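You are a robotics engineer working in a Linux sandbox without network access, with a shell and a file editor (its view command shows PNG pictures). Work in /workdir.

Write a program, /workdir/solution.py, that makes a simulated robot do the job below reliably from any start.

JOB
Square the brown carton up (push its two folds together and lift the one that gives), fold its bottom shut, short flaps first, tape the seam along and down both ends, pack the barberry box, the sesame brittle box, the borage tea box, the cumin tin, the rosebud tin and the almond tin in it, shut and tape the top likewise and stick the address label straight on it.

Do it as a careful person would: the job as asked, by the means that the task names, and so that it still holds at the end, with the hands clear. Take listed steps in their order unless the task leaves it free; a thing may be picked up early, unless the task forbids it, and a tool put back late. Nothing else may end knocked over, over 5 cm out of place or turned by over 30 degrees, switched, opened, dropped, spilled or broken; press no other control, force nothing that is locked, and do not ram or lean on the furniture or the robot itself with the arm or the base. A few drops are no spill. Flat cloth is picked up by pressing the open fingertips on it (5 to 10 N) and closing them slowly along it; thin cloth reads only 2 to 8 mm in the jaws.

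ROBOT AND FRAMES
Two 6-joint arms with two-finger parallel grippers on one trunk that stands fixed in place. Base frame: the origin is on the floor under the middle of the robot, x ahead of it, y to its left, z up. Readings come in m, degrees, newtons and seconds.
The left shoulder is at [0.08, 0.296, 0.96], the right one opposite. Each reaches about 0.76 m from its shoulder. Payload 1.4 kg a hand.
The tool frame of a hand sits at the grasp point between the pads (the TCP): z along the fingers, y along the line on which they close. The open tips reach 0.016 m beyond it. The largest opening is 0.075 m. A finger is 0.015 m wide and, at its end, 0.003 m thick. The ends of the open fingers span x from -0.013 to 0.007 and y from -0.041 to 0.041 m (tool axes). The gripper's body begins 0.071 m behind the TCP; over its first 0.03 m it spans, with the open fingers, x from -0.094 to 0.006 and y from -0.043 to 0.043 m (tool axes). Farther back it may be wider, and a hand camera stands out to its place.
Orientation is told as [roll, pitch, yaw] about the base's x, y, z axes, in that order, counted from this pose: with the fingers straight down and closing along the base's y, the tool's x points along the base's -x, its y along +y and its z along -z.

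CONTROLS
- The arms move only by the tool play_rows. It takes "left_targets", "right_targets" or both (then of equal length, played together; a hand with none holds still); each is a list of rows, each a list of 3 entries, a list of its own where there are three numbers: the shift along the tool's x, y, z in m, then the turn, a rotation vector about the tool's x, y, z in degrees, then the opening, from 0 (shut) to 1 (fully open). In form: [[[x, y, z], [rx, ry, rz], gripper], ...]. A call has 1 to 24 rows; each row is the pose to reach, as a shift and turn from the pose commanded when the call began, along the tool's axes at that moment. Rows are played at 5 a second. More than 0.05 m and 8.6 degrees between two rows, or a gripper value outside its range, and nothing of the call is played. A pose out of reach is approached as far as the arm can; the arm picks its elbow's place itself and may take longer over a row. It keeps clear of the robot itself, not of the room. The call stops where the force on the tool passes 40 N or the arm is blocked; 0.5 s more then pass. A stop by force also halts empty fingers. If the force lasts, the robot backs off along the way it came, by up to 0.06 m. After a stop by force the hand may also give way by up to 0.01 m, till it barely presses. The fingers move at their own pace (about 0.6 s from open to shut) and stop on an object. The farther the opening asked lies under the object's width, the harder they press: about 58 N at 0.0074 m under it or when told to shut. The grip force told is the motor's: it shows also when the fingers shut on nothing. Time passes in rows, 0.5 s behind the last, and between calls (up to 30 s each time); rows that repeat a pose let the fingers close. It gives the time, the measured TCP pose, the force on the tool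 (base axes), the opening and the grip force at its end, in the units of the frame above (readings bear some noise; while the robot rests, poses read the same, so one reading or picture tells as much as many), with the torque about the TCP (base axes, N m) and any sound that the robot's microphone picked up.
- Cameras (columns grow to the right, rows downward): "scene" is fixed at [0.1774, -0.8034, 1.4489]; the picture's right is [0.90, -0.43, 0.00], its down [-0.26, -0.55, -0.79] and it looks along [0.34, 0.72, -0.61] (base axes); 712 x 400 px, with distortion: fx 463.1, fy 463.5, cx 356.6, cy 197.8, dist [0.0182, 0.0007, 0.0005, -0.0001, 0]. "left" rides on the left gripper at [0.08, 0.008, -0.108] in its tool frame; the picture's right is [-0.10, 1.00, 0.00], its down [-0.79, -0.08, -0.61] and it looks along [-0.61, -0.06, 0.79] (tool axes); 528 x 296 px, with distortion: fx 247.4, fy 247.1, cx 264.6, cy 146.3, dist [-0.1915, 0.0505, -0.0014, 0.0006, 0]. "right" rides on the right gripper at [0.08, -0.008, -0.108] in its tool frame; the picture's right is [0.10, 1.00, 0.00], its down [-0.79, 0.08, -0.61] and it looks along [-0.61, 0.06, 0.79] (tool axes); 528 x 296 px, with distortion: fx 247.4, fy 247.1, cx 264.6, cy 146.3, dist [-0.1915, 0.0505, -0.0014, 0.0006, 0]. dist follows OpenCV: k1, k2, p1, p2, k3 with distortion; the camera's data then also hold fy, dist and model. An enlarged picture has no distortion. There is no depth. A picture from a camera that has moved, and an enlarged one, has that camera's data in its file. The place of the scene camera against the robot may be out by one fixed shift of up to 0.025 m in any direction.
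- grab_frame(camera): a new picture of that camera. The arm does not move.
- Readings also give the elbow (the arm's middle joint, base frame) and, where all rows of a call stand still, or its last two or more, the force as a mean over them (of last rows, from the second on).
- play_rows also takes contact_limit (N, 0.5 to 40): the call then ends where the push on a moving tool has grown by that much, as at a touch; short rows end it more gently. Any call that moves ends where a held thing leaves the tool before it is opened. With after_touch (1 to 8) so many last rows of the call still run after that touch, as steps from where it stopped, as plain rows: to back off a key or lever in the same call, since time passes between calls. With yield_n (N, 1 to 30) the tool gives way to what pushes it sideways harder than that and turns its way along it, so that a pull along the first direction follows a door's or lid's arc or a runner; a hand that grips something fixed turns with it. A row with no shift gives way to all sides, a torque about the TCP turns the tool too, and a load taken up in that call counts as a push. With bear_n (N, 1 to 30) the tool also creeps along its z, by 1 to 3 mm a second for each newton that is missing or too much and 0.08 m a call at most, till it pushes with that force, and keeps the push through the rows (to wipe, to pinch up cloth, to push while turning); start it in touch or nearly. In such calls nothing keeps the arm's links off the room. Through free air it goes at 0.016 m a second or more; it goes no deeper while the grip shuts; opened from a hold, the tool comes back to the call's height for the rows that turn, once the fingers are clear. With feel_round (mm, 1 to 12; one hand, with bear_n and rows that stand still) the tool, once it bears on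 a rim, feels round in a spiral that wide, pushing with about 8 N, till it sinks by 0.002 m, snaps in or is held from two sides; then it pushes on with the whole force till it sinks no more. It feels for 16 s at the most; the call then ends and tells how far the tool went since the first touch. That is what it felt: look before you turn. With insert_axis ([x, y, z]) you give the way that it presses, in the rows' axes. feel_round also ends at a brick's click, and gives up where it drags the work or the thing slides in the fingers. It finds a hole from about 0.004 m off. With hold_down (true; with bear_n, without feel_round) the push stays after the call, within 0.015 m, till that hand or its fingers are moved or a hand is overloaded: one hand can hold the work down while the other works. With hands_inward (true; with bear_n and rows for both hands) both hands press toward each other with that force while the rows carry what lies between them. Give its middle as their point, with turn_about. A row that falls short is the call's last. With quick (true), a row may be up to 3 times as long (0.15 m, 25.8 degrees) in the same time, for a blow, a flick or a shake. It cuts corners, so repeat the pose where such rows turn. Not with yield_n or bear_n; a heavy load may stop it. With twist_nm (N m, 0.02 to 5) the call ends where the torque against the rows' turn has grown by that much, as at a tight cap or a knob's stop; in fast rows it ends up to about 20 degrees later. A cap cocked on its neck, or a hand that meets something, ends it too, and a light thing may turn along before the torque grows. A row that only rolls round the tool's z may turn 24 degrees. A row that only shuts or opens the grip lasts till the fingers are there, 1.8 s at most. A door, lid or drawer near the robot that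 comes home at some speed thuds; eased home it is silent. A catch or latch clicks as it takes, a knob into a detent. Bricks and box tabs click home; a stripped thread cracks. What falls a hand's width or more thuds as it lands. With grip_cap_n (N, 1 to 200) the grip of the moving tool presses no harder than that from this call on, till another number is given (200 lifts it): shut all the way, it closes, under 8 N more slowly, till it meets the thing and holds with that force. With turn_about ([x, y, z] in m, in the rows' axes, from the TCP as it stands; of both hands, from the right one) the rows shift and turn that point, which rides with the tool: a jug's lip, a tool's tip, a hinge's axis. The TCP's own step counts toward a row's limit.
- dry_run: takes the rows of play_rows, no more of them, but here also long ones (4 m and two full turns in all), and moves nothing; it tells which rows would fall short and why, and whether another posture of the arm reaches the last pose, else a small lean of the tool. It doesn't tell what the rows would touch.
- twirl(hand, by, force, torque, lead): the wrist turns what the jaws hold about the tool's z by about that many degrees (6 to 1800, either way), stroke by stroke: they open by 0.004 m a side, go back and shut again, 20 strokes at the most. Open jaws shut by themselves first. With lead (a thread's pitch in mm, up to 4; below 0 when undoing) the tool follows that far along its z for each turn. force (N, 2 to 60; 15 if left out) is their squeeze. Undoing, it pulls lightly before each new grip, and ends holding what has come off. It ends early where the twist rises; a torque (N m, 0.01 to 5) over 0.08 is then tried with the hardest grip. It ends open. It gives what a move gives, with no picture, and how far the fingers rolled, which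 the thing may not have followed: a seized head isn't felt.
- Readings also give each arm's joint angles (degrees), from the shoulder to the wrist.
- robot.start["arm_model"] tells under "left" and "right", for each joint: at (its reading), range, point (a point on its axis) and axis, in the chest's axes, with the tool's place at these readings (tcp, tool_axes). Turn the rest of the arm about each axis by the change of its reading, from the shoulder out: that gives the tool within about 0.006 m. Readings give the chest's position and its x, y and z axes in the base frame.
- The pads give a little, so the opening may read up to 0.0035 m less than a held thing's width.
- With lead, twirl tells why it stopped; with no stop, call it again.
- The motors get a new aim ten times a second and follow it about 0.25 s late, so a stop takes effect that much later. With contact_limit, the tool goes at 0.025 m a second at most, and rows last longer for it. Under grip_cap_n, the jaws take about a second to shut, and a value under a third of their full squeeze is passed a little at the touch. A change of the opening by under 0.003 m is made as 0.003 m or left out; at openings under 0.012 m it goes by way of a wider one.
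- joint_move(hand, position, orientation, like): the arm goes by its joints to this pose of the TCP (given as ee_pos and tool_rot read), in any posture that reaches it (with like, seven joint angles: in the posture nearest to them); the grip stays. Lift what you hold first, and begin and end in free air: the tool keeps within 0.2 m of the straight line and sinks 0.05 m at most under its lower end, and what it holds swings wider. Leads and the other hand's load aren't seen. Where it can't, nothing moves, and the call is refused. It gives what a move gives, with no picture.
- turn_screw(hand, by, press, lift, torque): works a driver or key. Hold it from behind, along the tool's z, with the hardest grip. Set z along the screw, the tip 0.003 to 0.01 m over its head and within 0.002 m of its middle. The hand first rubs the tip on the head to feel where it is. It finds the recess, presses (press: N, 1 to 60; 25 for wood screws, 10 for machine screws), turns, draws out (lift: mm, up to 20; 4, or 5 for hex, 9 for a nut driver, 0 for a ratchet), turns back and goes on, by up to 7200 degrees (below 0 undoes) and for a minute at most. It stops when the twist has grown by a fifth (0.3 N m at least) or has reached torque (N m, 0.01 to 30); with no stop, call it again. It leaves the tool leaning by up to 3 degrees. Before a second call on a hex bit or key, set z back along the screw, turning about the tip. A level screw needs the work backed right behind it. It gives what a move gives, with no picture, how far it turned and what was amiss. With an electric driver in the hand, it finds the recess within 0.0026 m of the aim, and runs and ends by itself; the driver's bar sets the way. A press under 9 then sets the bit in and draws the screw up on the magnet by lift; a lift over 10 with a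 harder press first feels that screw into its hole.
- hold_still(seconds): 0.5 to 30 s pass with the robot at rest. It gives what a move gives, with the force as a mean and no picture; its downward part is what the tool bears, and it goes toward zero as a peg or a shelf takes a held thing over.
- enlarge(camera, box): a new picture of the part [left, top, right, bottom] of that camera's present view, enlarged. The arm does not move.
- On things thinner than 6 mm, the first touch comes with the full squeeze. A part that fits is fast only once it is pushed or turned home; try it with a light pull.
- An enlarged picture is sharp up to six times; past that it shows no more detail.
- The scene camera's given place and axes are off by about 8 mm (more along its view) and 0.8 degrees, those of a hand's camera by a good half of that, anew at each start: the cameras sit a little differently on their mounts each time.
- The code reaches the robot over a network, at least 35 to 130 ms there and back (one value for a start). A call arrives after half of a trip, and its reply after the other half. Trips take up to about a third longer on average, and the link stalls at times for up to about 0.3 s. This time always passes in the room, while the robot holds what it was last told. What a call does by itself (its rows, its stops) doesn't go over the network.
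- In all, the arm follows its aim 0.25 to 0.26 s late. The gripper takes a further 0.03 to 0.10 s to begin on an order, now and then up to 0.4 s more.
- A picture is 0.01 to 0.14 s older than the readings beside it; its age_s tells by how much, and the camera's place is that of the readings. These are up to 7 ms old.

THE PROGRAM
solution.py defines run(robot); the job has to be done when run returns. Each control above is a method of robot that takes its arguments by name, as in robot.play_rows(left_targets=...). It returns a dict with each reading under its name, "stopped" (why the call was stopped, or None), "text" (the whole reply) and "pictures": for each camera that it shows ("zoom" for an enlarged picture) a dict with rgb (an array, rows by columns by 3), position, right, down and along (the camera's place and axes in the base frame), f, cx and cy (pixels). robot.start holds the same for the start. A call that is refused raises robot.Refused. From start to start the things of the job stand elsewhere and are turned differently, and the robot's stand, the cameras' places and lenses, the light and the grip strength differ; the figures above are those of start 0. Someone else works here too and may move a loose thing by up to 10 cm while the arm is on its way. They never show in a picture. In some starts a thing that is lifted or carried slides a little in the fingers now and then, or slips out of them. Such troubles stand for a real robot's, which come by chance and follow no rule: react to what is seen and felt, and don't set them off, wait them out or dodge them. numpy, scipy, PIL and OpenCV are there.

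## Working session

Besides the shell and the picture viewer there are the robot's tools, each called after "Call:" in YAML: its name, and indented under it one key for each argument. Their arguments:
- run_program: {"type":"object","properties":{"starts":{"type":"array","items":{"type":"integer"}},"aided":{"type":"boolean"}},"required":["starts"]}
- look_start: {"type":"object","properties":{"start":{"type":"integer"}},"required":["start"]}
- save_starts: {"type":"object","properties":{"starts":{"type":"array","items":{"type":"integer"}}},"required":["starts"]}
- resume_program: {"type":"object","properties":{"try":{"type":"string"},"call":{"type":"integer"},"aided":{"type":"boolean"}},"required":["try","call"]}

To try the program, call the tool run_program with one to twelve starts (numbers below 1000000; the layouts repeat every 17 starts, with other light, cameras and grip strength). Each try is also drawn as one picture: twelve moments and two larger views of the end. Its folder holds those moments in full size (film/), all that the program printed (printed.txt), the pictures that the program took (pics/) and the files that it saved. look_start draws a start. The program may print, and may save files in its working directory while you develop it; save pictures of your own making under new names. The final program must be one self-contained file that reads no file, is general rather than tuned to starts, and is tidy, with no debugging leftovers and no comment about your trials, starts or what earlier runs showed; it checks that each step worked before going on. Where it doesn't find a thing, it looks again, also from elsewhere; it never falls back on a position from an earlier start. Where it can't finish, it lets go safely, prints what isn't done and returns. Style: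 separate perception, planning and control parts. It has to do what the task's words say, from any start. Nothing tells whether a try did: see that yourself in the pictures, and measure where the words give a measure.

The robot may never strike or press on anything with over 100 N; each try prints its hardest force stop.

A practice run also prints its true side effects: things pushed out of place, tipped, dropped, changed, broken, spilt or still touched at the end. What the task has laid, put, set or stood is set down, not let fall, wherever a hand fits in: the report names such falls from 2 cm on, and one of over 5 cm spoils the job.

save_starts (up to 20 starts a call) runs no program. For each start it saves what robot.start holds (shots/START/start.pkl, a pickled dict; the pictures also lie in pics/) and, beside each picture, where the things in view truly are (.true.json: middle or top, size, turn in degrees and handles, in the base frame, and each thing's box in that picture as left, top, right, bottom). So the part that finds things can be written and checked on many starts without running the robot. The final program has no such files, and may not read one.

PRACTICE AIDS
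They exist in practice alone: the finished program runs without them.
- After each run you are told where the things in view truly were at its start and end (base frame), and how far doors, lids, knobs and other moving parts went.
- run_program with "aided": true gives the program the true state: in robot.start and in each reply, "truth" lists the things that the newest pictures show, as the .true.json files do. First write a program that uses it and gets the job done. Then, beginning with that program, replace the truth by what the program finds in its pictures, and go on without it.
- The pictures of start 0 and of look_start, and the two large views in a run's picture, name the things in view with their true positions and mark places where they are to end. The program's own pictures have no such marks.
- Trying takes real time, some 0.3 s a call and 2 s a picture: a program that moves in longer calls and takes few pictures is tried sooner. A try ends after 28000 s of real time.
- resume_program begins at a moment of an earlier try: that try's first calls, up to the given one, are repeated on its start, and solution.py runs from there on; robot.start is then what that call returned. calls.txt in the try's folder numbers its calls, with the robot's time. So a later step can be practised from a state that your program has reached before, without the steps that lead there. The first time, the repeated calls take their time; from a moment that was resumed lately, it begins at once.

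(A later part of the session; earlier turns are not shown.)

```bash
cd /workdir && cat src/i_work.py
```

```text
class Flaps(Work):
    """The open end of the standing carton."""

    def look(self, shear=0.1, flaps=(0.1, 0.1, 0.1, 0.1)):
        eyes = self.eyes
        eyes.carton_standing(eyes.views_of_carton(), shear, flaps)

    def glance(self, shear=0.1, flaps=(0.1, 0.1, 0.1, 0.1)):
        """Fit the carton without moving the hands."""
        eyes = self.eyes
        views = [eyes.view(hand) for hand in HANDS] + [eyes.scene_at(self.world.carton.centre, 0.18)]
        eyes.carton_standing(views, shear, flaps, (0.01, 0.01, 4))

    def lead(self, x, y, degrees):
        """Lead the carton to a place by one of its flaps, taking hold anew as often as needed."""
        hands, world = self.hands, self.world
        for _ in range(5):
            if stands_at(world.carton, x, y, degrees):
                return
            steps = carton_way(world.carton, x, y, degrees, 12)

            def poses(pinch, count):
                hand, side, end, pitch = pinch
                way = [flap_pinch(c, side, end, 0, pitch) for c in steps[:count]]
                return self.way_in(hand, way[0], 0.06) + way[1:]

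            def progress(pinch):
                eases = (self.ease({pinch[0]: [p]}, 0.04, "carton") > 0.3 for p in poses(pinch, 13))
                return (sum(1 for _ in itertools.takewhile(bool, eases)) - 3) / 12

            pinch = best_of(carrying_pinches(), progress, "leading the carton")
            hand, count = pinch[0], 1 + round(progress(pinch) * 12)
            way = poses(pinch, count)
            log('lead', pinch, count)  #D
            hands.park(OTHER[hand])
            hands.arrive(0.04, **{hand: way[:3]})
            hands.take_hold("flap", FLAP_READING, 40, hand)
            hands.move(0.012, **{hand: [Aim(p, Z * 1.2) for p in way[2:]] + way[-1:]})
            hands.settle(hand, within=0.003)
            world.carton = steps[count - 1]
            hands.set_grip(**{hand: 0.03})
            hands.move(**{hand: self.way_in(hand, way[-1], 0.06)[1::-1]})
            self.look(3 * (not world.carton.foot) + 0.1, (3, 3, 3, 3))
        raise Trouble("the carton does not come into place")

    def pinches(self, carton):
        return {hand: flap_pinch(carton, hand, -1) for hand in HANDS}

    def hold_square(self):
        """Take both short flaps, bring the carton to its place, and pull it square."""
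        hands, world = self.hands, self.world
        if self.ease({hand: self.way_in(hand, p) for hand, p in self.pinches(world.carton).items()}, 0.045, "carton") < 0.3:
            self.lead(*SHORT_SPOT)
        hands.arrive(0.045, **{hand: self.way_in(hand, p) for hand, p in self.pinches(world.carton).items()})
        hands.take_hold("flap", FLAP_READING, 25, *HANDS)
        steps = carton_way(world.carton, *SHORT_SPOT, 8, 90)
        hands.move(0.012, **{hand: [Aim(self.pinches(c)[hand], Z * 1.5) for c in steps] + [self.pinches(steps[-1])[hand]] for hand in HANDS})
        world.carton, pull = steps[-1], 0.0
        for _ in range(5):
            self.glance(4 * (not world.carton.foot) + 0.1)
            log('shear', world.carton.shear, world.carton.centre, heading(world.carton.u))  #D
            if abs(world.carton.shear - 90) < 1:
                return
            pull += (90 - world.carton.shear) * 0.0018
            hands.move(0.005, **{hand: shifted(p, SIDE[hand] * steps[-1].v * pull) for hand, p in self.pinches(steps[-1]).items()})
        raise Trouble("the carton does not come square")

    def fold_short(self, hand):
        """With the other hand holding the carton, fold a short flap in, well beyond flat."""
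        hands, carton, other = self.hands, self.world.carton, OTHER[hand]
        anchor, last, width = hands.aims[other].pose, 126 if carton.foot else 135, 0.041
        offset = carton.v * ((tips_of(hands.aims[hand].pose) - tips_of(flap_pinch(carton, hand, -1))) @ carton.v)

        def fold(angles, width, share=1.0):
            aims = [short_fold(carton, hand, a, width, share * np.interp(a, (0, 14, 90), (0, 4.5, 7))) for a in angles]
            hands.move(0.008, {hand: width / FULL_OPENING},
                       **{hand: [Aim(shifted(aim.pose, offset), aim.force, aim.point) for aim in aims],
                          other: [Aim(anchor, -vec(*aim.force[:2], 4)) for aim in aims]})
            log('fold', hand, angles[-1], mm(hands.lag(hand)), mm(hands.lag(other)))  #D

        fold((6, 12), 0)
        fold((18,), 0.019)
        fold((30, 45, 60, 75), width)
        width *= not carton.foot
        fold((80, 90, 105), width)
        fold((120, last), width)
        short = hands.lag(hand) @ unit(hands.aims[hand].force)
        fold((110, 90, 70, 50, 35), width, 0)
        hands.move(**{hand: self.way_in(hand, hands.aims[hand].pose)[0], other: anchor})
        if short > 0.02:
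            raise Trouble(f"the {hand} short flap is caught")
        self.world.carton = carton.but(**{hand: 75})

    def shut(self):
        """Fold the flaps that are still to be folded, short ones first; the left hand is left holding them down."""
        hands, world = self.hands, self.world
        self.look_at_flaps()
        upright = {side for side, angle in world.carton.flaps.items() if angle < 22}
        if "left" in upright:
            self.hold_square()
            self.fold_short("left")
        elif "right" in upright:
            hands.arrive(0.045, right=self.way_in("right", self.pinches(world.carton)["right"]))
            hands.take_hold("flap", FLAP_READING, 25, "right")
        if "back" in upright:
            self.pinch_long("back")
            if "right" in upright:
                self.fold_short("right")
            self.lead_by_long("back")
            self.start_long("back")
            self.crease_long("back")
        if "front" in upright:
            self.eyes.view_from("right", world.carton.centre, 0.36)
            self.pinch_long("front")
            self.crease_long("front")
        if world.carton.flaps["front"] < 80:
            self.press_longs()
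        else:
            self.span_longs()

    def look_at_flaps(self):
        """Flaps that were let go have sprung back, unless tape holds them."""
        eyes, world, fits = self.eyes, self.world, []
        views, known = eyes.views_of_carton(), world.carton
        sprung = known.but(**{side: min(angle, 80 if side in HANDS else 42) for side, angle in known.flaps.items()})
        for guess in [sprung] + [known] * (known.flaps["front"] > 80):
            world.carton = guess
            with contextlib.suppress(Trouble):
                fits.append((eyes.carton_standing(views, 3 if guess.foot else 12, (8, 8, 8, 8)).count, world.carton))
        if not fits:
            world.carton = known
            raise Trouble("the carton is not as it should be")
        world.carton = max(fits, key=lambda fit: fit[0])[1]

    def lead_by_long(self, side):
        hands, world = self.hands, self.world
        hands.park("right")
        steps = carton_way(world.carton, *LONG_SPOT, 10)
        hands.move(0.012, left=[Aim(long_pinch(c, side), Z * 0.8) for c in steps] + [long_pinch(steps[-1], side)])
        hands.settle("left", within=0.003)
        world.carton = steps[-1]
        self.eyes.view_from("right", world.carton.centre, 0.36)
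        self.glance(3 * (not world.carton.foot) + 0.1)

    def pinch_long(self, side):
        carton = self.world.carton
        self.hands.arrive(0.035, left=[long_pinch(carton, side, carton.flaps[side], clear) for clear in (0.045, 0.015, 0)])
        self.hands.take_hold("flap", FLAP_READING, 200, "left")

    def twist_long(self, side, angle, down=5):
        carton = self.world.carton
        self.hands.move(0.008, left=[Aim(long_pinch(carton, side, a), -Z * down) for a in between(carton.flaps[side], angle, 4)])
        self.world.carton = carton.but(**{side: angle})

    def crease_long(self, side):
        """Twist the pinched flap as far as the arm allows, and let it go where it springs back to."""
        hands, carton = self.hands, self.world.carton
        angle = best_of(range(76, 52, -3), lambda a: self.ease({"left": [long_pinch(carton, side, a)]}, 0, "carton"), "creasing a flap", 0.5)
        self.twist_long(side, angle)
        hands.wait(3)
        self.twist_long(side, angle * 0.56, 1)
        hands.set_grip(left=0.026)
        hands.move(0.012, left=long_pinch(carton, side, angle * 0.56, 0.045))
        self.world.carton = carton.but(left=85, right=85, **{side: angle * 0.52})
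        log('creased', side, angle)  #D

    def start_long(self, side):
        """Twist the pinched long flap over the short ones, while the right hand keeps these down."""
        hands, span = self.hands, short_span(self.world.carton)
        hands.travel("right", backed(span, 0.1), FULL_OPENING)
        hands.move(right=backed(span, 0.04))
        hands.settle("right")
        hands.move(0.008, right=Aim(span, -Z * 2))
        self.twist_long(side, 41)
        hands.move(right=backed(span, 0.1))

    def span_longs(self):
        span = long_span(self.world.carton)
        self.hands.arrive(SPAN, left=[shifted(span, Z * 0.05), shifted(span, Z * 0.008)])
        self.hands.move(0.008, left=Aim(span, -Z * 20))
        self.world.carton = self.world.carton.but(left=90, right=90, front=90, back=90)

    def press_longs(self):
        """Push both long flaps flat, the hands' sideways forces cancelling; the left hand is left holding both."""
        hands = self.hands
        hands.travel("left", shifted(long_pushers(self.world.carton, 25)["left"].pose, Z * 0.06), SPAN)
        self.glance(flaps=(0.1, 0.1, 6, 6))
        carton = self.world.carton
        start = long_pushers(carton, min(carton.flaps.values()) - 10)
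        hands.arrive(None, left=[shifted(start["left"].pose, Z * 0.05), start["left"].pose])
        hands.arrive(0, right=[shifted(start["right"].pose, Z * 0.02 - carton.v * 0.03), start["right"].pose])
        for angle, force in ((36, 0), (46, 3), (57, 6.5), (70, 8.5), (80, 9), (90, 10)):
            hands.move(0.006, **long_pushers(carton, angle, force))
        hands.move(0.006, left=Aim(long_span(carton), -Z * 13), right=hands.aims["right"])
        hands.move(0.008, left=Aim(long_span(carton), -Z * 20), right=hands.aims["right"].pose)
        hands.move(right=backed(hands.aims["right"].pose, 0.1))
        log('spanned', mm(hands.lag('left')))  #D
        self.world.carton = carton.but(left=90, right=90, front=90, back=90)
        if np.linalg.norm(hands.lag("left")) > 0.015:
            raise Trouble("the long flaps do not go down")
        self.eyes.view_from("right", carton.centre, 0.36)
        self.glance()


class Gun(Work):
    """The tape gun."""

    OPENING = 0.06

    def grip_ease(self, place, grip):
        return self.ease({"right": self.way_in("right", place @ grip)}, self.OPENING, GUN, "carton", enough=0.012)

    def take(self, grips, *later):
        """Take the gun by the grip that also suits its later places."""
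        def plan():
            places = (self.world.places[GUN], *later)
            grip = best_of(grips, lambda grip: min(self.grip_ease(place, grip) for place in places), "taking the tape gun", 0.7)
            return "right", grip, grip

        self.eyes.seek(GUN, "right")
        self.pick(GUN, plan, HANDLE_READING, self.OPENING, 200, GUN_WEIGHT)

    def crosswise_place(self):
        """A place, clear of the work, where the gun can be taken both ways round."""
        world, room = self.world, Goods.work_room()
        others, shape = Obstacles(world.solids(GUN)[1:]), balls_of(SHAPES[GUN])[::3]
        options = []
        for x, y, skew in itertools.product(np.arange(0.24, 0.6, 0.02), np.arange(-0.66, -0.16, 0.02), (75, 90, 105, -75, -90, -105)):
            axes = turn(Z, heading(vec(x, y, 0) - ARM_BASE["right"]) + skew)
            place = pose(vec(x, y, TABLE + GUN_HEIGHT) - axes @ vec(-0.2, 0.034, 0), axes)
            footing = world.room_on_table(apply(place, [(0, 0, 0), (-0.17, 0, 0), (-0.17, 0.09, 0), (-0.1, 0.1, 0)]))
            if footing > 0:
                balls = put(place, shape)
                options.append((min(footing + 0.01, others.distance(balls), balls_apart(balls, room) + 0.01, 0.04) - abs(abs(skew) - 90) * 1e-4, place))
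        options = sorted((option for option in options if option[0] > 0.008), key=lambda option: -option[0])
        grips = TAPING_GRIP, best_of(CARRYING_GRIPS, lambda grip: self.grip_ease(world.places[GUN], grip), "taking the tape gun", 0.7)
        return best_of(options, lambda o: min(o[0] / 0.03, *[self.grip_ease(o[1], grip) for grip in grips]), "the tape gun", 0.9)[1]

    def lay_crosswise(self):
        if self.grip_ease(self.world.places[GUN], TAPING_GRIP) < 0.3:
            self.carry(self.crosswise_place())

    def carry(self, place):
        self.take(CARRYING_GRIPS, place)
        self.put("right", place)

    def put_back(self):
        for _ in range(3):
            self.eyes.seek(GUN, "right")
            place, home = self.world.places[GUN], self.world.gun_home
            if math.dist(middle_of(GUN, place), middle_of(GUN, home)) < 0.02 and gap(place, home)[1] < 12:
                return
            self.carry(home)
        raise Trouble("the tape gun does not lie where it lay")

    def roll(self, row, left=None):
        """Bring the roller to a row of the track, making up for how far it lagged across its push."""
        hands, carton = self.hands, self.world.carton
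        gun, force = gun_at(carton, *row[:3]), carton.u * row[3] - Z * row[4]
        normal = unit(force) if force.any() else force
        self.drift -= normal * (self.drift @ normal)
        gun = shifted(gun, self.drift)
        aims = {"right": Aim(gun @ inverse(hands.held["right"].place), force, gun[:3, 3]), **({"left": left(force)} if left else {})}
        try:
            hands.move(0.007, **aims)
        except Trouble:
            hands.check_hold(GUN, HANDLE_READING, "right")
            hands.move(0.007, **aims)
        lag = hands.lag("right") - self.drift
        self.drift = np.clip(self.drift + 0.4 * (lag - normal * (lag @ normal)), -0.015, 0.015)
        log('roll', mm(row[:2]), np.round(row[2:]), mm([lag @ carton.u, lag @ carton.v, lag[2]]), *hands.sounds[-1:])  #D
        hands.sounds.append('')  #D

    def run_along(self, rows, left=None):
        """Roll through a stretch of the track; whether tape came off the roll."""
        self.eyes.follow_gun()
        for row in rows:
            self.roll(row, left)
        return self.hands.heard("rip")

    def cut(self):
        """Tip the gun back until its blade parts the tape; gives the lean that this took."""
        for lean in range(46, 15, -6):
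            self.roll(cutting(lean))
            if self.hands.heard("snap"):
                break
        return lean

    def tape(self):
        """With the left hand on the long flaps, run the tape up one end, along the seam and down the other end."""
        hands, carton = self.hands, self.world.carton
        up, over, first, second, round_, down = tape_track()
        span, anchor, self.drift = hands.aims["left"].pose, lid_anchor(carton), np.zeros(3)

        def spanning(force):
            return Aim(span, -vec(*force[:2] * 0.7, 21 + force[2] * 0.6))

        def anchoring(force):
            return Aim(anchor, -vec(*force[:2] * 0.7, 14))

        self.take([TAPING_GRIP])
        hands.travel("right", gun_at(carton, -SEAM_END - 0.025, -0.02, 0) @ TAPING_GRIP)
        self.run_along([(-SEAM_END - 0.012, -TAB, 0, 0, 0)] * 2)
        stuck = self.run_along(up, spanning)
        self.run_along(over, spanning)
        if not self.run_along(first, spanning):
            raise Trouble("the tape does not stick")
        hands.move(0.01, left=[span, shifted(span, Z * 0.04)])
        hands.move(grips={"left": 0}, left=[shifted(span, Z * 0.05 + carton.v * 0.08), shifted(anchor, Z * 0.04 + carton.v * 0.02), anchor])
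        self.run_along(second, anchoring)
        self.run_along(round_, anchoring)
        stuck &= self.run_along(down, anchoring)
        lean = self.cut()
        self.roll((SEAM_END + 0.025, -TAB, lean, 0, 0), lambda force: anchor)
        hands.move(left=shifted(anchor, Z * 0.05), right=gun_at(carton, SEAM_END + 0.03, 0.04, lean) @ TAPING_GRIP)
        hands.park("left")
        self.eyes.follow_gun()
        self.set_back("right")
        if not stuck:
            raise Trouble("the tape does not stick on an end wall")


class Shut(Work):
    """The carton with its upper end taped."""

    def look(self):
        Flaps(self.hands, self.eyes).look()

    def close(self):
        Flaps(self.hands, self.eyes).shut()
        Gun(self.hands, self.eyes).tape()
        views = self.eyes.views_of_carton()
        self.eyes.carton_standing(views)
        if not self.eyes.seam_taped(views):
            raise Trouble("the tape does not cover the seam")

    def clamp(self, rows, half, force, lift):
        """Take the carton between the fingertips, lead them through rows of (point, heading, pitch), and let go."""
        hands = self.hands

        def aims(row, spare=0.0, force=0.0, lift=0.0):
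            return {hand: Aim(p, -SIDE[hand] * level(row[1]) * force + Z * lift) for hand, p in wall_pushers(*row, half, spare).items()}

        hands.arrive(0, **{hand: [aims(rows[0], spare)[hand].pose for spare in (0.035, 0.008)] for hand in HANDS})
        hands.move(0.008, **aims(rows[0], 0, force))
        hands.move(0.011, **{hand: [aims(row, 0, force, lift)[hand] for row in rows[1:]] for hand in HANDS})
        log('clamp', [mm(hands.lag(h)) for h in HANDS])  #D
        hands.move(0.008, **aims(rows[-1], 0, force, -1))
        hands.move(0.01, **aims(rows[-1], 0.03))

    def turn_over(self):
        """Tip the carton on to its far end, and from there on to its taped bottom."""
        carton = self.world.carton
        self.clamp(quarter_turn(vec(*(carton.centre + carton.u * 0.02)[:2], 0), heading(carton.u) - 90, (0.42, 0), (0.13, 0.12), (55, -17)), 0.079, 7, 1)
        self.world.carton = None
        self.clamp(quarter_turn(vec(0.406, 0, 0), 90, (0.42, 0), (0.075, 0.11), (52, -20)), 0.079, 7, 1)
        self.world.carton = Carton.standing(0.413, 0, 180, foot=90)
        Flaps(self.hands, self.eyes).look(3, (5, 5, 5, 5))

    def push_aside(self):
        for _ in range(3):
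            steps = carton_way(self.world.carton, *LABEL_SPOT, 6)
            self.clamp([(c.centre + Z * 0.01, heading(c.u) - 90, 20) for c in steps], 0.079, 9, 1.5)
            self.world.carton = steps[-1]
            self.look()
            if stands_at(self.world.carton, *LABEL_SPOT):
                return
        raise Trouble("the carton does not come into place")


class Label(Work):
    """The address label."""

    OPENING, taken = 0.034, False

    def stick(self):
        carton = self.world.carton
        place = lying(*(carton.lid() + carton.v * 0.026)[:2], wrap(heading(carton.u), 180), carton.lid()[2] + 0.001)
        if not self.taken:
            self.peel()
            self.lay_on(place)
        self.rub_down(self.seen_at(place))
        self.hands.park(*HANDS)
        place = self.seen_at(place)
        if abs(wrap(heading(place[:3, 0]) - heading(carton.u), 180)) > 8:
            print("The label is not straight.")

    def peel(self):
        hands = self.hands

        def way(dip):
            grip, away = self.world.places[LABEL] @ label_grip(dip), self.world.places[LABEL][:3, 0]
            return [shifted(grip, Z * 0.01 - away * 0.045), shifted(grip, -away * 0.025), grip]

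        self.eyes.seek(LABEL, "right")
        dip = best_of(range(22, 60, 6), lambda dip: self.ease({"right": way(dip)}, self.OPENING, LABEL, "carton", enough=0.01), "the label", 0.7)
        hands.arrive(self.OPENING, right=way(dip))
        snap('label', self.world.places[LABEL][:3, 3], 0.09, ['right'])  #D
        hands.set_grip(200, right=0)
        lifted = shifted(way(dip)[-1], Z * 0.07 - self.world.places[LABEL][:3, 0] * 0.05)
        hands.move(0.008, right=lifted)
        hands.move(right=shifted(lifted, Z * 0.06))
        snap('peeled', self.world.places[LABEL][:3, 3] + Z * 0.05, 0.13, ['right'])  #D
        self.taken = True

    def lay_on(self, place):
        """Lower the label far end first. It sticks to the lower finger too, so the left hand holds it as the right one leaves."""
        hands, press, leave = self.hands, label_press(place, 0.03), label_lowered(place, 0.003, 30)
        hands.travel("right", label_lowered(place, 0.1))
        hands.settle("right")
        snap('hangs', place[:3, 3] + Z * 0.05, 0.13, HANDS)  #D
        hands.move(0.008, right=[label_lowered(place, height) for height in (0.06, 0.045, 0.03, 0.015, 0)])
        hands.arrive(0.03, left=[shifted(press, Z * 0.05), shifted(press, Z * 0.008)])
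        hands.move(0.008, left=Aim(press, -Z * 12))
        snap('laid', place[:3, 3], 0.1, HANDS)  #D
        hands.move(right=leave)
        hands.set_grip(right=0.009)
        hands.move(0.005, right=shifted(leave, -place[:3, 0] * 0.07))
        hands.move(right=shifted(leave, Z * 0.04 - place[:3, 0] * 0.09))
        hands.move(left=[press, shifted(press, Z * 0.05)])

    def seen_at(self, place):
        views = [self.eyes.view_from("right", place[:3, 3], 0.3, 70), self.eyes.scene_at(place[:3, 3], 0.1)]
        fit = Fit(lambda values: [SHAPES[LABEL][0].moved(shift_and_turn(place, values))], np.zeros(3), (0.02, 0.02, 10), views)
        log('label', mm(fit.values[:2]), fit.values[2], fit.count, fit.share)  #D
        keep('label', views, [SHAPES[LABEL][0].moved(shift_and_turn(place, fit.values))], place)  #D
        if not fit.good(0.4):
            raise Trouble("the label is not on the carton")
        return shift_and_turn(place, fit.values)

    def rub_down(self, place):
        hands = self.hands
        hands.park("right")
        hands.travel("left", shifted(label_press(place, 0.03), Z * 0.05), 0.03)
        for along, across in ((0.033, 0.018), (0.033, -0.018), (0, 0), (-0.033, -0.018), (-0.033, 0.018)):
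            press = label_press(place, along, across)
            hands.move(left=[shifted(press, Z * 0.025), press])
            hands.move(0.008, left=Aim(press, -Z * 10))
            hands.move(left=[press, shifted(press, Z * 0.025)])
```

```bash
cd /workdir && cat src/j_job.py src/g_eyes.py; cat dev/x_run.py; cat dev/l.sh
```

```text
# ======================================================================================
# The job as a whole
# ======================================================================================

ATTEMPTS = 4


def survey(hands, eyes):
    world = hands.world
    hands.park(*HANDS)
    eyes.survey(eyes.tour())
    if world.carton is None:
        raise Trouble("the carton is not to be seen")
    if GUN not in world.places:
        eyes.seek(GUN, "right")
    world.gun_home = world.places[GUN]


def steps_of(hands, eyes):
    goods, flat, gun, shut, label = (kind(hands, eyes) for kind in (Goods, Flat, Gun, Shut, Label))
    return [("look over the table", functools.partial(survey, hands, eyes)),
            ("lay the tape gun ready", gun.lay_crosswise),
            ("make room", goods.clear),
            ("square the carton up", flat.raise_tube),
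            ("shut and tape the bottom", shut.close),
            ("turn the carton over", shut.turn_over),
            *[(f"pack the {name}", functools.partial(goods.pack, name)) for name in BERTHS],
            ("shut and tape the top", shut.close),
            ("set the carton for the label", shut.push_aside),
            ("put the tape gun back", gun.put_back),
            ("stick the label on", label.stick),
            ("take the hands clear", lambda: hands.park(*HANDS))]


def carried_out(name, step, work):
    """Try a step, beginning anew with free hands after each trouble."""
    for _ in range(ATTEMPTS):
        try:
            step()
            return True
        except Trouble as trouble:
            print(f"Trying to {name}: {trouble}.")
            report(trouble)  #D
            work.let_go()
    return False


def run(robot):
    hands = Hands(robot, World())
    eyes = Eyes(hands)
    steps = steps_of(hands, eyes)
    for number, (name, step) in enumerate(steps):
        if not carried_out(name, step, Work(hands, eyes)):
            print("Not done: " + "; ".join(name for name, _ in steps[number:-1]) + ".")
            return
    print("The carton is packed, taped and labelled.")


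# ======================================================================================
# Looking: taking pictures, and the first survey
# ======================================================================================

# Postures high over the table that show all of it, and move every joint widely.
TOUR = {
    "left": [(32, -34, 157, 21, -50, 94), (23, 10, 151, -77, -53, 81), (-24, -42, 128, 59, 50, 93), (-25, -6, 128, 31, 58, 101),
             (-47, 0, 125, 27, 56, 97), (-46, 22, 108, 68, 71, 44), (-51, 9, 117, 23, 26, 12), (-55, 54, 47, 76, 39, -96),
             (-54, 22, 100, 55, 24, -102), (-34, -51, 124, 67, -9, -101), (-41, -49, 134, 64, 18, -84), (6, -2, 162, -28, -73, -101),
             (12, 33, 99, 67, -67, -59), (33, 35, 74, 60, -30, 32), (44, 22, 95, 53, -32, 56), (43, -4, 103, 67, -27, 43)],
    "right": [(-39, 22, 85, 77, 27, -34), (-41, 30, 83, 70, 52, -44), (-5, 37, 99, 28, 70, 89), (36, 16, 74, 67, 12, 108),
              (43, 4, 124, -24, -16, 105), (42, -42, 120, 76, -3, 72), (30, -31, 152, 10, 3, -41), (53, -5, 154, 11, -72, -83),
              (21, 15, 111, 51, -60, -78), (49, 33, 103, 57, -73, -66), (43, 10, 87, 77, -42, -70), (7, 30, 86, 51, 38, -83),
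              (-38, 2, 151, -41, 72, -107), (-28, 25, 139, -69, 64, -76), (-6, -17, 136, 20, 8, 6), (-13, -47, 120, 74, 42, 58)],
}


def arm_parts(arm, q, width):
    """The corners of the convex parts of an arm."""
    points, tool = arm_frames(arm.hand, q)
    ball = np.vstack([np.eye(3), -np.eye(3), UNIT_BLOCK / math.sqrt(3)]) * 1.1
    wrist = arm_balls(Arm(arm.hand), q, 0)[-LINK_BALLS - len(WRIST_BALLS):-LINK_BALLS]
    camera = apply(tool, [(-0.01, 0, -0.12), (0.092, 0, -0.115)])
    parts = [apply(tool, part) for part in hand_parts(width)]
    parts += [np.vstack([points[k] + ball * 0.045, points[k + 1] + ball * 0.045]) for k in (0, 1)]
    parts += [np.vstack([row[:3] + ball * row[3] for row in wrist] + [apply(tool, (-0.044, 0, -0.09)) + ball * 0.03]),
              np.vstack([camera[0] + ball * 0.008, camera[1] + ball * 0.008]), camera[1] + ball * 0.025]
    return [apply(arm.stand, part) for part in parts]


class Eyes:
    def __init__(self, hands):
        self.hands, self.calibration, self.white, self.overview = hands, Calibration(), {}, None

    def view(self, camera, box=None):
        robot, hands = self.hands.robot, self.hands
        reply = robot.grab_frame(camera=camera) if box is None else robot.enlarge(camera=camera, box=box)
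        view = View(camera, reply["pictures"][camera if box is None else "zoom"])
        view.robot = {hand: (hands.angles[hand] + hands.slack(hand), hands.width(hand)) for hand in HANDS}
        if camera in HANDS:
            view.joints, view.mount = view.robot[camera][0], inverse(hands.read_pose(camera)) @ view.told
        elif box is None:
            self.overview = view
        return self.finish(view)

    def finish(self, view):
        """Set a view's place, screens and colours by what is known now."""
        view.place = self.calibration.place(view)
        parts = []
        for hand, (q, width) in view.robot.items():
            arm = self.calibration.arms[hand]
            parts += arm_parts(arm, q + arm.offsets, width)[:3 if hand == view.camera else None]
        view.screen(parts)
        if view.classes is None and view.camera in self.white:
            view.develop(self.white[view.camera])
        return view

    def scene_at(self, point, radius):
        """The scene camera's view of what lies round a point, enlarged."""
        whole = self.overview
        whole.place = self.calibration.place(whole)
        middle, half = whole.project(point)[0], radius * whole.focal[0] / max(0.1, whole.local(point)[0, 2])
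        half = np.minimum(whole.size * max(half / whole.size[1], 1 / 12), (whole.size - 1) / 2)
        middle = np.clip(middle, half, whole.size - 1 - half)
        return self.view("scene", [int(v) for v in (*(middle - half), *(middle + half))])

    def tour(self):
        views = [self.view("scene")] + [self.scene_at(vec(0.45, y, TABLE), 0.2) for y in (-0.35, 0, 0.35)]
        for hand in HANDS:
            for posture in TOUR[hand]:
                self.hands.travel(hand, vec(*posture), 0)
                views.append(self.view(hand))
            self.hands.park(hand)
        return views

    def adopt(self, calibration, views):
        self.calibration = calibration
        self.hands.arms = calibration.arms
        for view in views:
            self.finish(view)

    def survey(self, views):
        """Calibrate on the tour's views and fill the world with what they show."""
        world, matches = self.hands.world, Matches(views)
        self.adopt(self.calibration.by_features(views, matches), views)
        self.white = {camera: table_colour([v for v in views if v.camera == camera]) for camera in HANDS + ("scene",)}
        close = [view for view in map(self.finish, views) if view.camera in HANDS]
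        for reaches in ((10, 6), (5, 4, 3), ()):
            world.outline = find_table(close)
            self.find_all(close)
            shapes = [(solids_of(name, place), place[:3, 3]) for name, place in world.places.items()]
            shapes += [(world.carton.solids(), world.carton.centre)] if world.carton else []
            for reach in reaches:
                self.adopt(self.calibration.by_outlines(views, matches, shapes, reach), views)
        world.fixed = [slab((world.outline[:, 0].min() - 0.01, -1, 0), (1.2, 1, TABLE))]
        world.fixed += find_tall_things(matches.points(self.calibration.places(views)), world.outline)

    def find_all(self, views):
        """Look for every thing that is not known yet, and fit the others anew."""
        world = self.hands.world
        world.carton = find_flat_carton(views, self.free_cells("carton"))
        for name in (GUN, LABEL, *GOODS):
            place = find_thing(name, views, self.free_cells(name), world.solids(name, "carton")[2:], 0.22)
            if place is not None:
                world.places[name] = place

    # Looking again as the work goes on

    def view_from(self, hand, point, range_=0.33, dip=55, swing=0):
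        """Take a hand to where it sees a point, and look."""
        bearing = heading(point - ARM_BASE[hand]) + swing
        self.hands.travel(hand, viewpoint(self.hands.space(hand), point, range_, bearing, dip))
        return self.view(hand)

    def spot(self, name, views):
        """Fit a loose thing where it was, or seek it anywhere in the views; whether it was found."""
        world = self.hands.world
        others = world.solids(name)[1:]
        if name in world.places:
            place, fit = fit_thing(name, world.places[name], views, (0.01, 0.01, 8), others, reaches=(0.012, 0.008, 0.005))
            if fit.good(0.7):
                world.places[name] = place
                return True
        place = find_thing(name, views, self.free_cells(name), others, 0.55)
        if place is not None:
            world.places[name] = place
        return place is not None

    def follow_gun(self):
        """Fit the gun anew in the right hand, where it may have slid."""
        held, tool = self.hands.held["right"], self.hands.pose("right")

        def slid(values):
            return shifted(turned_about(held.place, Z * 0.008, Y, values[3]), values[:3])

        fit = Fit(lambda values: [solid.moved(tool @ slid(values)) for solid in GUN_IN_HAND], np.zeros(4), (0.008, 0.001, 0.008, 3),
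                  [self.view("right")], (0.016, 0.008, 0.004, 0.003))
        if fit.good(0.6, 40):
            held.shift_to(slid(fit.values))
        log('gun in hand', mm((TAPING_GRIP @ held.place)[:3, 3]), turn_vector(TAPING_GRIP @ held.place)[1], fit.count, fit.share)  #D

    def sees_inside(self, name):
        """Whether the left hand's camera shows a good in the carton."""
        carton = self.hands.world.carton
        floor = [carton.centre + carton.u * a + carton.v * b for a in np.linspace(-0.1, 0.1, 21) for b in np.linspace(-0.065, 0.065, 14)]
        count = self.view("left").shows(np.array(floor) - Z * 0.01, GOODS[name].colour)[1].sum()
        log('inside', name, count)  #D
        return count >= 3

    def seam_taped(self, views):
        """Whether the whole seam shows the tape's deeper colour."""
        carton = self.hands.world.carton
        points = np.array([[carton.lid() + carton.u * a + carton.v * b for b in (-0.011, 0.011, -0.05, 0.05)] for a in np.linspace(-0.1, 0.1, 11)])
        deeper = []
        for view in views:
            colours = np.log(sample(cv2.blur(view.rgb, (3, 3)), view.project(points.reshape(-1, 3)).reshape(-1, 4, 2)) + 4.0)
            depth, seen = colours[..., 0] - colours[..., 2], view.shows(points.reshape(-1, 3))[0].reshape(-1, 4)
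            deeper.append(np.where(seen.all(1), depth[:, :2].max(1) - depth[:, 2:].min(1), -1))
        log('seam', np.round(deeper, 1).tolist())  #D
        return np.max(deeper, axis=0).min() > 0.25

    def free_cells(self, name):
        """The cells of the table where a thing may be, which leaves out things of like colour."""
        world = self.hands.world
        area = cells_in(world.outline, -0.02)
        if name in GOODS and GUN in world.places:
            for solid in solids_of(GUN, world.places[GUN])[1:3]:
                area &= ~cells_near(solid.place[:3, 3], solid.half.max() + 0.005)
        if name in GOODS and LABEL in world.places:
            area &= ~cells_near(apply(world.places[LABEL], X * 0.026), 0.08)
        return area

    def seek(self, name, hand):
        """Look for a thing from more and more places."""
        views = []
        last = self.hands.world.places.get(name, pose((0.42, 0.3 * SIDE[hand], TABLE)))
        middle = vec(*middle_of(name, last)[:2], TABLE)
        for who, point, range_, swing in ((hand, middle, 0.3, 0), (hand, middle, 0.36, 40), (hand, middle, 0.36, -40),
                                          (hand, vec(0.45, 0.1 * SIDE[hand], TABLE), 0.4, 0),
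                                          (hand, vec(0.45, 0.45 * SIDE[hand], TABLE), 0.4, 0)):
            views.append(self.view_from(who, point, range_, 65, swing))
            if self.spot(name, views):
                return
        raise Trouble(f"the {name} is not to be seen")

    def fit_carton(self, shape, guess, spread, views):
        """Fit the carton as shape(*values) gives it, from the guess or from places round it."""
        world = self.hands.world
        others = world.solids("carton")[1:]
        best = None
        for step in ((0, 0), (0.04, 0), (-0.04, 0), (0, 0.04), (0, -0.04), (0.07, 0.07), (0.07, -0.07), (-0.07, 0.07), (-0.07, -0.07)):
            start = np.array(guess, float)
            start[:2] += step
            fit = Fit(lambda values: shape(*values).solids(), start, spread, views, (0.04, 0.025, 0.015, 0.008, 0.005), others)
            best = fit if best is None or fit.count > best.count else best
            if best.good(0.7):
                break
        if not best.good(0.5):
            raise Trouble("the carton is not as it should be")
        world.carton = shape(*best.values)
        return best

    def views_of_carton(self):
        """A view from each hand in turn, and one from the scene camera with both hands away."""
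        views, centre = [], self.hands.world.carton.centre
        self.hands.park("right")
        for hand in HANDS:
            views.append(self.view_from(hand, centre, 0.4, 48))
            self.hands.park(hand)
        return views + [self.scene_at(centre, 0.19)]

    def carton_on_side(self, views, shear=None, doubt=0.5):
        carton = self.hands.world.carton
        guess = (*carton.wall("front")[0][:2], heading(carton.u), shear or carton.shear)
        return self.fit_carton(Carton.on_side, guess, (0.03, 0.03, 10, doubt), views)

    def carton_standing(self, views, shear=0.1, flaps=(0.1, 0.1, 0.1, 0.1), spread=(0.03, 0.03, 10)):
        """shear and flaps tell by how many degrees these may differ from what is known."""
        carton = self.hands.world.carton
        guess = (*carton.centre[:2], heading(carton.u), carton.shear, *carton.flaps.values())
        return self.fit_carton(lambda x, y, degrees, angle, *angles: Carton.standing(x, y, degrees, angle, angles, carton.foot),
                               guess, (*spread, shear, *flaps), views)

import copy
EYES = None
def snap(tag, point=None, radius=0.2, cams=()):
    """debug picture from the scene camera, and from hands"""
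    W = EYES.hands.world
    point = point if point is not None else (W.carton.centre if W.carton else vec(0.42, 0, 0.82))
    ims = [cv2.resize(v.rgb, (528, 296)) for v in [EYES.scene_at(point, radius)] + [EYES.view(c) for c in cams]]
    cv2.imwrite(f'snap_{ROBOT.calls:04d}_{tag}.jpg', np.hstack(ims)[:, :, ::-1])
def carton_err(c):
    t = TRUTH.get('brown carton')
    if not t or c is None: return ''
    w = min((c.wall(s)[0] - t['centre'] for s in ('front', 'back')), key=np.linalg.norm)
    return f"err {mm(w)} {wrap(heading(c.u) - t['yaw'], 180):.1f}d"
def keep(tag, views, solids, extra):
    sheet([overlay(v, solids, size=300) for v in views[-4:]], min(4, len(views)), f'ov_{ROBOT.calls:04d}_{tag}.jpg')
    vs = [copy.copy(v) for v in views]
    for v in vs: v.classes = None
    dump((vs, EYES.hands.world, EYES.calibration, EYES.white, dict(TRUTH), extra), f'fit_{ROBOT.calls:04d}_{tag}.pkl')
_fit_carton, _spot = Eyes.fit_carton, Eyes.spot
def fit_carton(s, shape, guess, spread, views, *a, **k):
    before, fit = s.hands.world.carton, None
    try: fit = _fit_carton(s, shape, guess, spread, views, *a, **k); return fit
    finally:
        c = s.hands.world.carton; keep('carton', views, c.solids(), (before, guess, spread))
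        if fit: log('FIT', mm(fit.values[:2]), np.round(fit.values[2:], 1), 'moved', mm(fit.values[:2] - guess[:2]), f'n{fit.count} s{fit.share:.2f}', carton_err(c))
def spot(s, name, views, *a, **k):
    W = s.hands.world; before = W.places.get(name); ok = _spot(s, name, views, *a, **k)
    if name in W.places: keep(name[:4], views, solids_of(name, W.places[name]), (name, before))
    log('SPOT', ok, errs(W, TRUTH, [name])); return ok
Eyes.fit_carton, Eyes.spot = fit_carton, spot
def report(e):
    log('FAIL', repr(e), '>'.join(f'{x.name}:{x.lineno}' for x in traceback.extract_tb(e.__traceback__)[1:]))
    snap('fail', radius=0.25, cams=HANDS); log('state', state()); dump((EYES.hands, None), f'trouble{ROBOT.calls}.pkl')
def run(robot):
    global ROBOT, EYES
    ROBOT = robot = Proxy(robot)
    if RESUME:
        H, E, k0, robot.calls = undump(zlib.decompress(base64.b64decode(RESUME))); H.robot = robot; H.take(robot.start)
    else:
        H = Hands(robot, World()); E = Eyes(H); k0 = 0
    EYES = E
    if 'before' in globals(): before(H, E)
    for k, (name, step) in list(enumerate(steps_of(H, E)))[k0:STOP]:
        log('==', k, name, f't={robot.clock:.0f}')
        try: ok = carried_out(name, step, Work(H, E))
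        except Exception as e: report(e); ok = False
        if not ok: log('GAVE UP', k, name); dump((H, E), 'fail.pkl'); break
        if k == 0: log(errs(H.world, TRUTH))
        elif k >= SNAP_FROM: snap(f'done{k}', radius=0.22); log('done', k, state())
        E2 = copy.copy(E); E2.overview = copy.copy(E.overview); slim(E2); E2.overview.screens = []
        dump((H, E2, k + 1, robot.calls), f'ck{k + 1}.pkl')
    if 'after' in globals(): after(H, E)
TRACE = False; SNAP_FROM = 3
def state():
    t = TRUTH.get('brown carton')
    if not t: return ''
    i = TRUTH.get('brown carton inside', {}); s = ''
    for end in ('bottom', 'top'):
        s += ' ' + end[0] + ':' + ','.join(f"{TRUTH[k]['now']:.0f}" if k in TRUTH else '-' for k in (f'brown carton {x} {end} flap' for x in Carton.SIDES))
    return f"C{mm(i.get('top', t['centre']))} y{t['yaw']:.0f} t{t.get('tilt', 0)} sh{TRUTH.get('brown carton left wall', {}).get('now', 0):.0f}" + s
_play = Hands.play
def play(s, rows, *a, **k):
    try: _play(s, rows, *a, **k)
    finally:
        if TRACE:
            f = [x for x in traceback.extract_stack() if x.name not in ('play', 'move', 'set_grip', 'settle', 'travel', 'arrive', 'take_hold')][-1]
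            old = dict(TRUTH); TRUTH.clear(); s.robot.grab_frame(camera='scene'); st = state(); TRUTH.update({**old, **TRUTH})
            log(f'  {f.name}:{f.lineno}', *[h[0].upper() + mm(s.lag(h)) for h in rows], st)
Hands.play = play
#!/bin/bash
cd /workdir; d=${1:-$(ls runs | tail -1)}; for f in runs/$d*/log.txt; do [ -n "$1" ] && echo "--- $f"; grep -Ev "${V:-^$}" $f | tail -${N:-80} | cut -c1-${C:-180}; done
```

View /workdir/view/a.png

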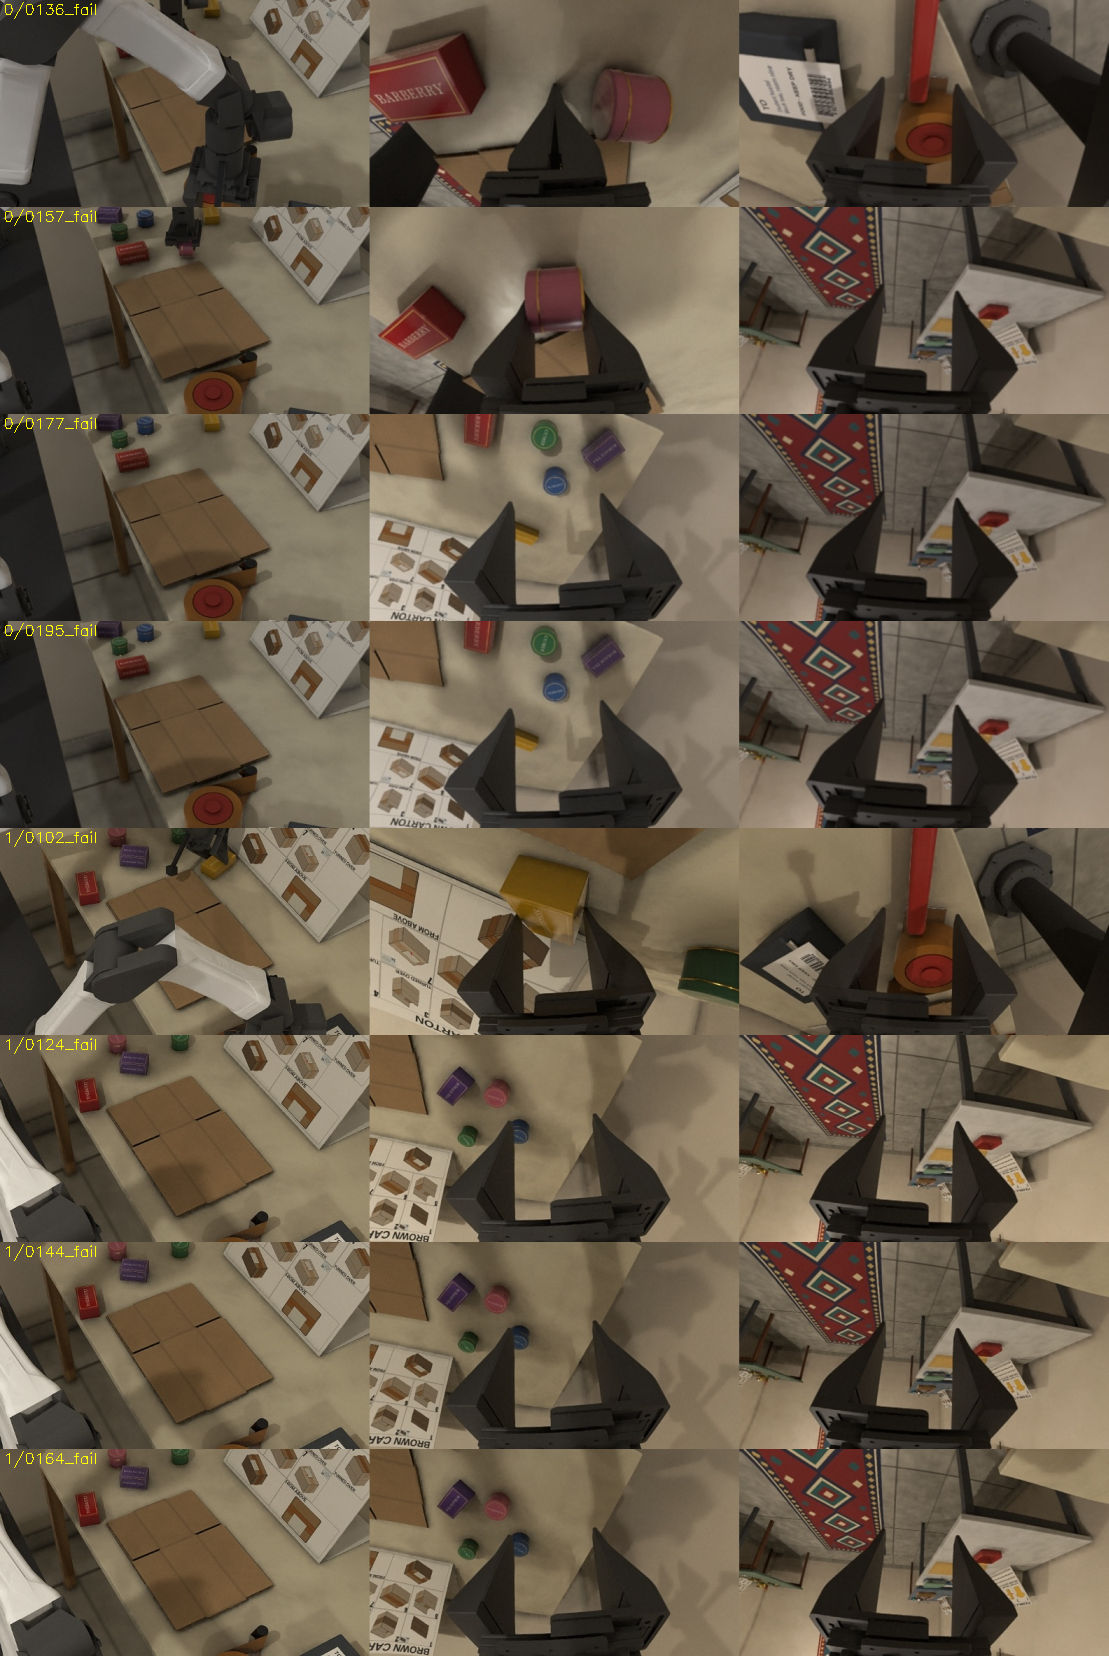

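```bash
cd /workdir && N=30 C=200 dev/l.sh 085_start0 | head -24; sed -n 100,137p runs/085_start0/moves.txt | cut -c1-200; N=30 C=200 dev/l.sh 085_start1 | head -12
```

```text
--- runs/085_start0/log.txt
[94] SPOT True bora -1,-12,-12.4d
[101] fetch borage tea box left 1.0 [0.39  0.525] 0.046
[111] SPOT True almo -0,-5
[116] fetch almond tin left 0.835 [0.49 0.45] 0.053
[127] SPOT True rose -1,-5
[133] FAIL Trouble('the rosebud tin is not in the fingers') clear:1899>fetch:1968>pick:1833>take_hold:1543>check_hold:1547
[136] state C(399 67 818) y-88 t0 sh2 b:0,-0,0,0 t:0,-,0,0
[143] SPOT True rose 1,-8
[145] SPOT False rose 1,-8
[147] SPOT True rose 1,-6
[149] SPOT True rose -5,-5
[154] FAIL Trouble('the rosebud tin is not in the fingers') clear:1899>fetch:1968>pick:1833>take_hold:1543>check_hold:1547
[157] state C(399 67 818) y-88 t0 sh2 b:0,-0,0,0 t:0,-,0,0
[164] SPOT False rose 539,-461
[166] SPOT False rose 539,-461
[168] SPOT False rose 539,-461
[170] SPOT False rose 539,-461
[172] SPOT False rose 539,-461
[174] SPOT False rose 539,-461
[174] FAIL Trouble('the rosebud tin is not to be seen') clear:1899>fetch:1968>pick:1825>seek:1756
[177] state C(399 67 818) y-88 t0 sh2 b:0,-0,0,0 t:0,-,0,0
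[182] SPOT False rose 539,-461
[184] SPOT False rose 539,-461
146 262 travel L23 z0.913 w73.9 g0 
148 268 travel L23 z0.854 w73.9 g0 
150 270 pick L5 z0.779 w73.9 g0 
151 270 pick L1 z0.775 w73.9 g0 
152 271 pick L1 z0.776 w73.9 g0 
153 274 pick L1 z0.777 w39.8 g11 
154 276 pick L3 z0.777 w39.8 g10 
158 277 let_go L1 z0.776 w39.8 g10 R1 z1.042 w59.8 g0 
159 279 withdraw L8 z0.843 w39.8 g10 
160 285 travel L24 z1.038 w39.8 g10 
161 286 travel L2 z1.040 w39.8 g10 
162 292 travel L24 z0.865 w73.8 g0  heard: thud, thud, thud
163 293 travel L2 z0.853 w73.8 g0 
165 299 travel L24 z0.912 w73.8 g0 
167 302 travel L13 z0.960 w73.8 g0 
169 308 travel L24 z0.964 w73.8 g0 
171 311 travel L10 z1.005 w73.8 g0 
173 313 travel L9 z1.001 w73.8 g0 
178 315 let_go L1 z1.000 w73.8 g0 R1 z1.041 w59.8 g0 
179 317 travel L7 z1.040 w73.8 g0 
180 324 travel L24 z0.865 w73.8 g0 
181 324 travel L2 z0.853 w73.8 g0 
183 330 travel L24 z0.912 w73.8 g0 
185 334 travel L13 z0.959 w73.8 g0 
187 339 travel L24 z0.965 w73.8 g0 
189 342 travel L10 z1.004 w73.8 g0 
191 345 travel L9 z1.002 w73.8 g0 
196 346 let_go L1 z1.002 w73.8 g0 R1 z1.038 w59.8 g0 
197 348 travel L7 z1.041 w73.8 g0 
--- runs/085_start1/log.txt
[79] SPOT True tape -6,-8,0.5d
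[91] == 2 make room t=153
[93] SPOT True sesa -8,-4,-0.5d
[99] FAIL Trouble('the sesame brittle box is not in the fingers') clear:1899>fetch:1968>pick:1833>take_hold:1543>check_hold:1547
[102] state C(460 25 818) y-90 t0 sh2 b:0,-0,0,0 t:0,-0,0,0
[108] SPOT False sesa 662,-513,71.5d
[111] SPOT False sesa 662,-513,71.5d
[114] SPOT False sesa 662,-513,71.5d
[117] SPOT False sesa 662,-513,71.5d
[119] SPOT False sesa 662,-513,71.5d
[121] SPOT False sesa 662,-513,71.5d
```

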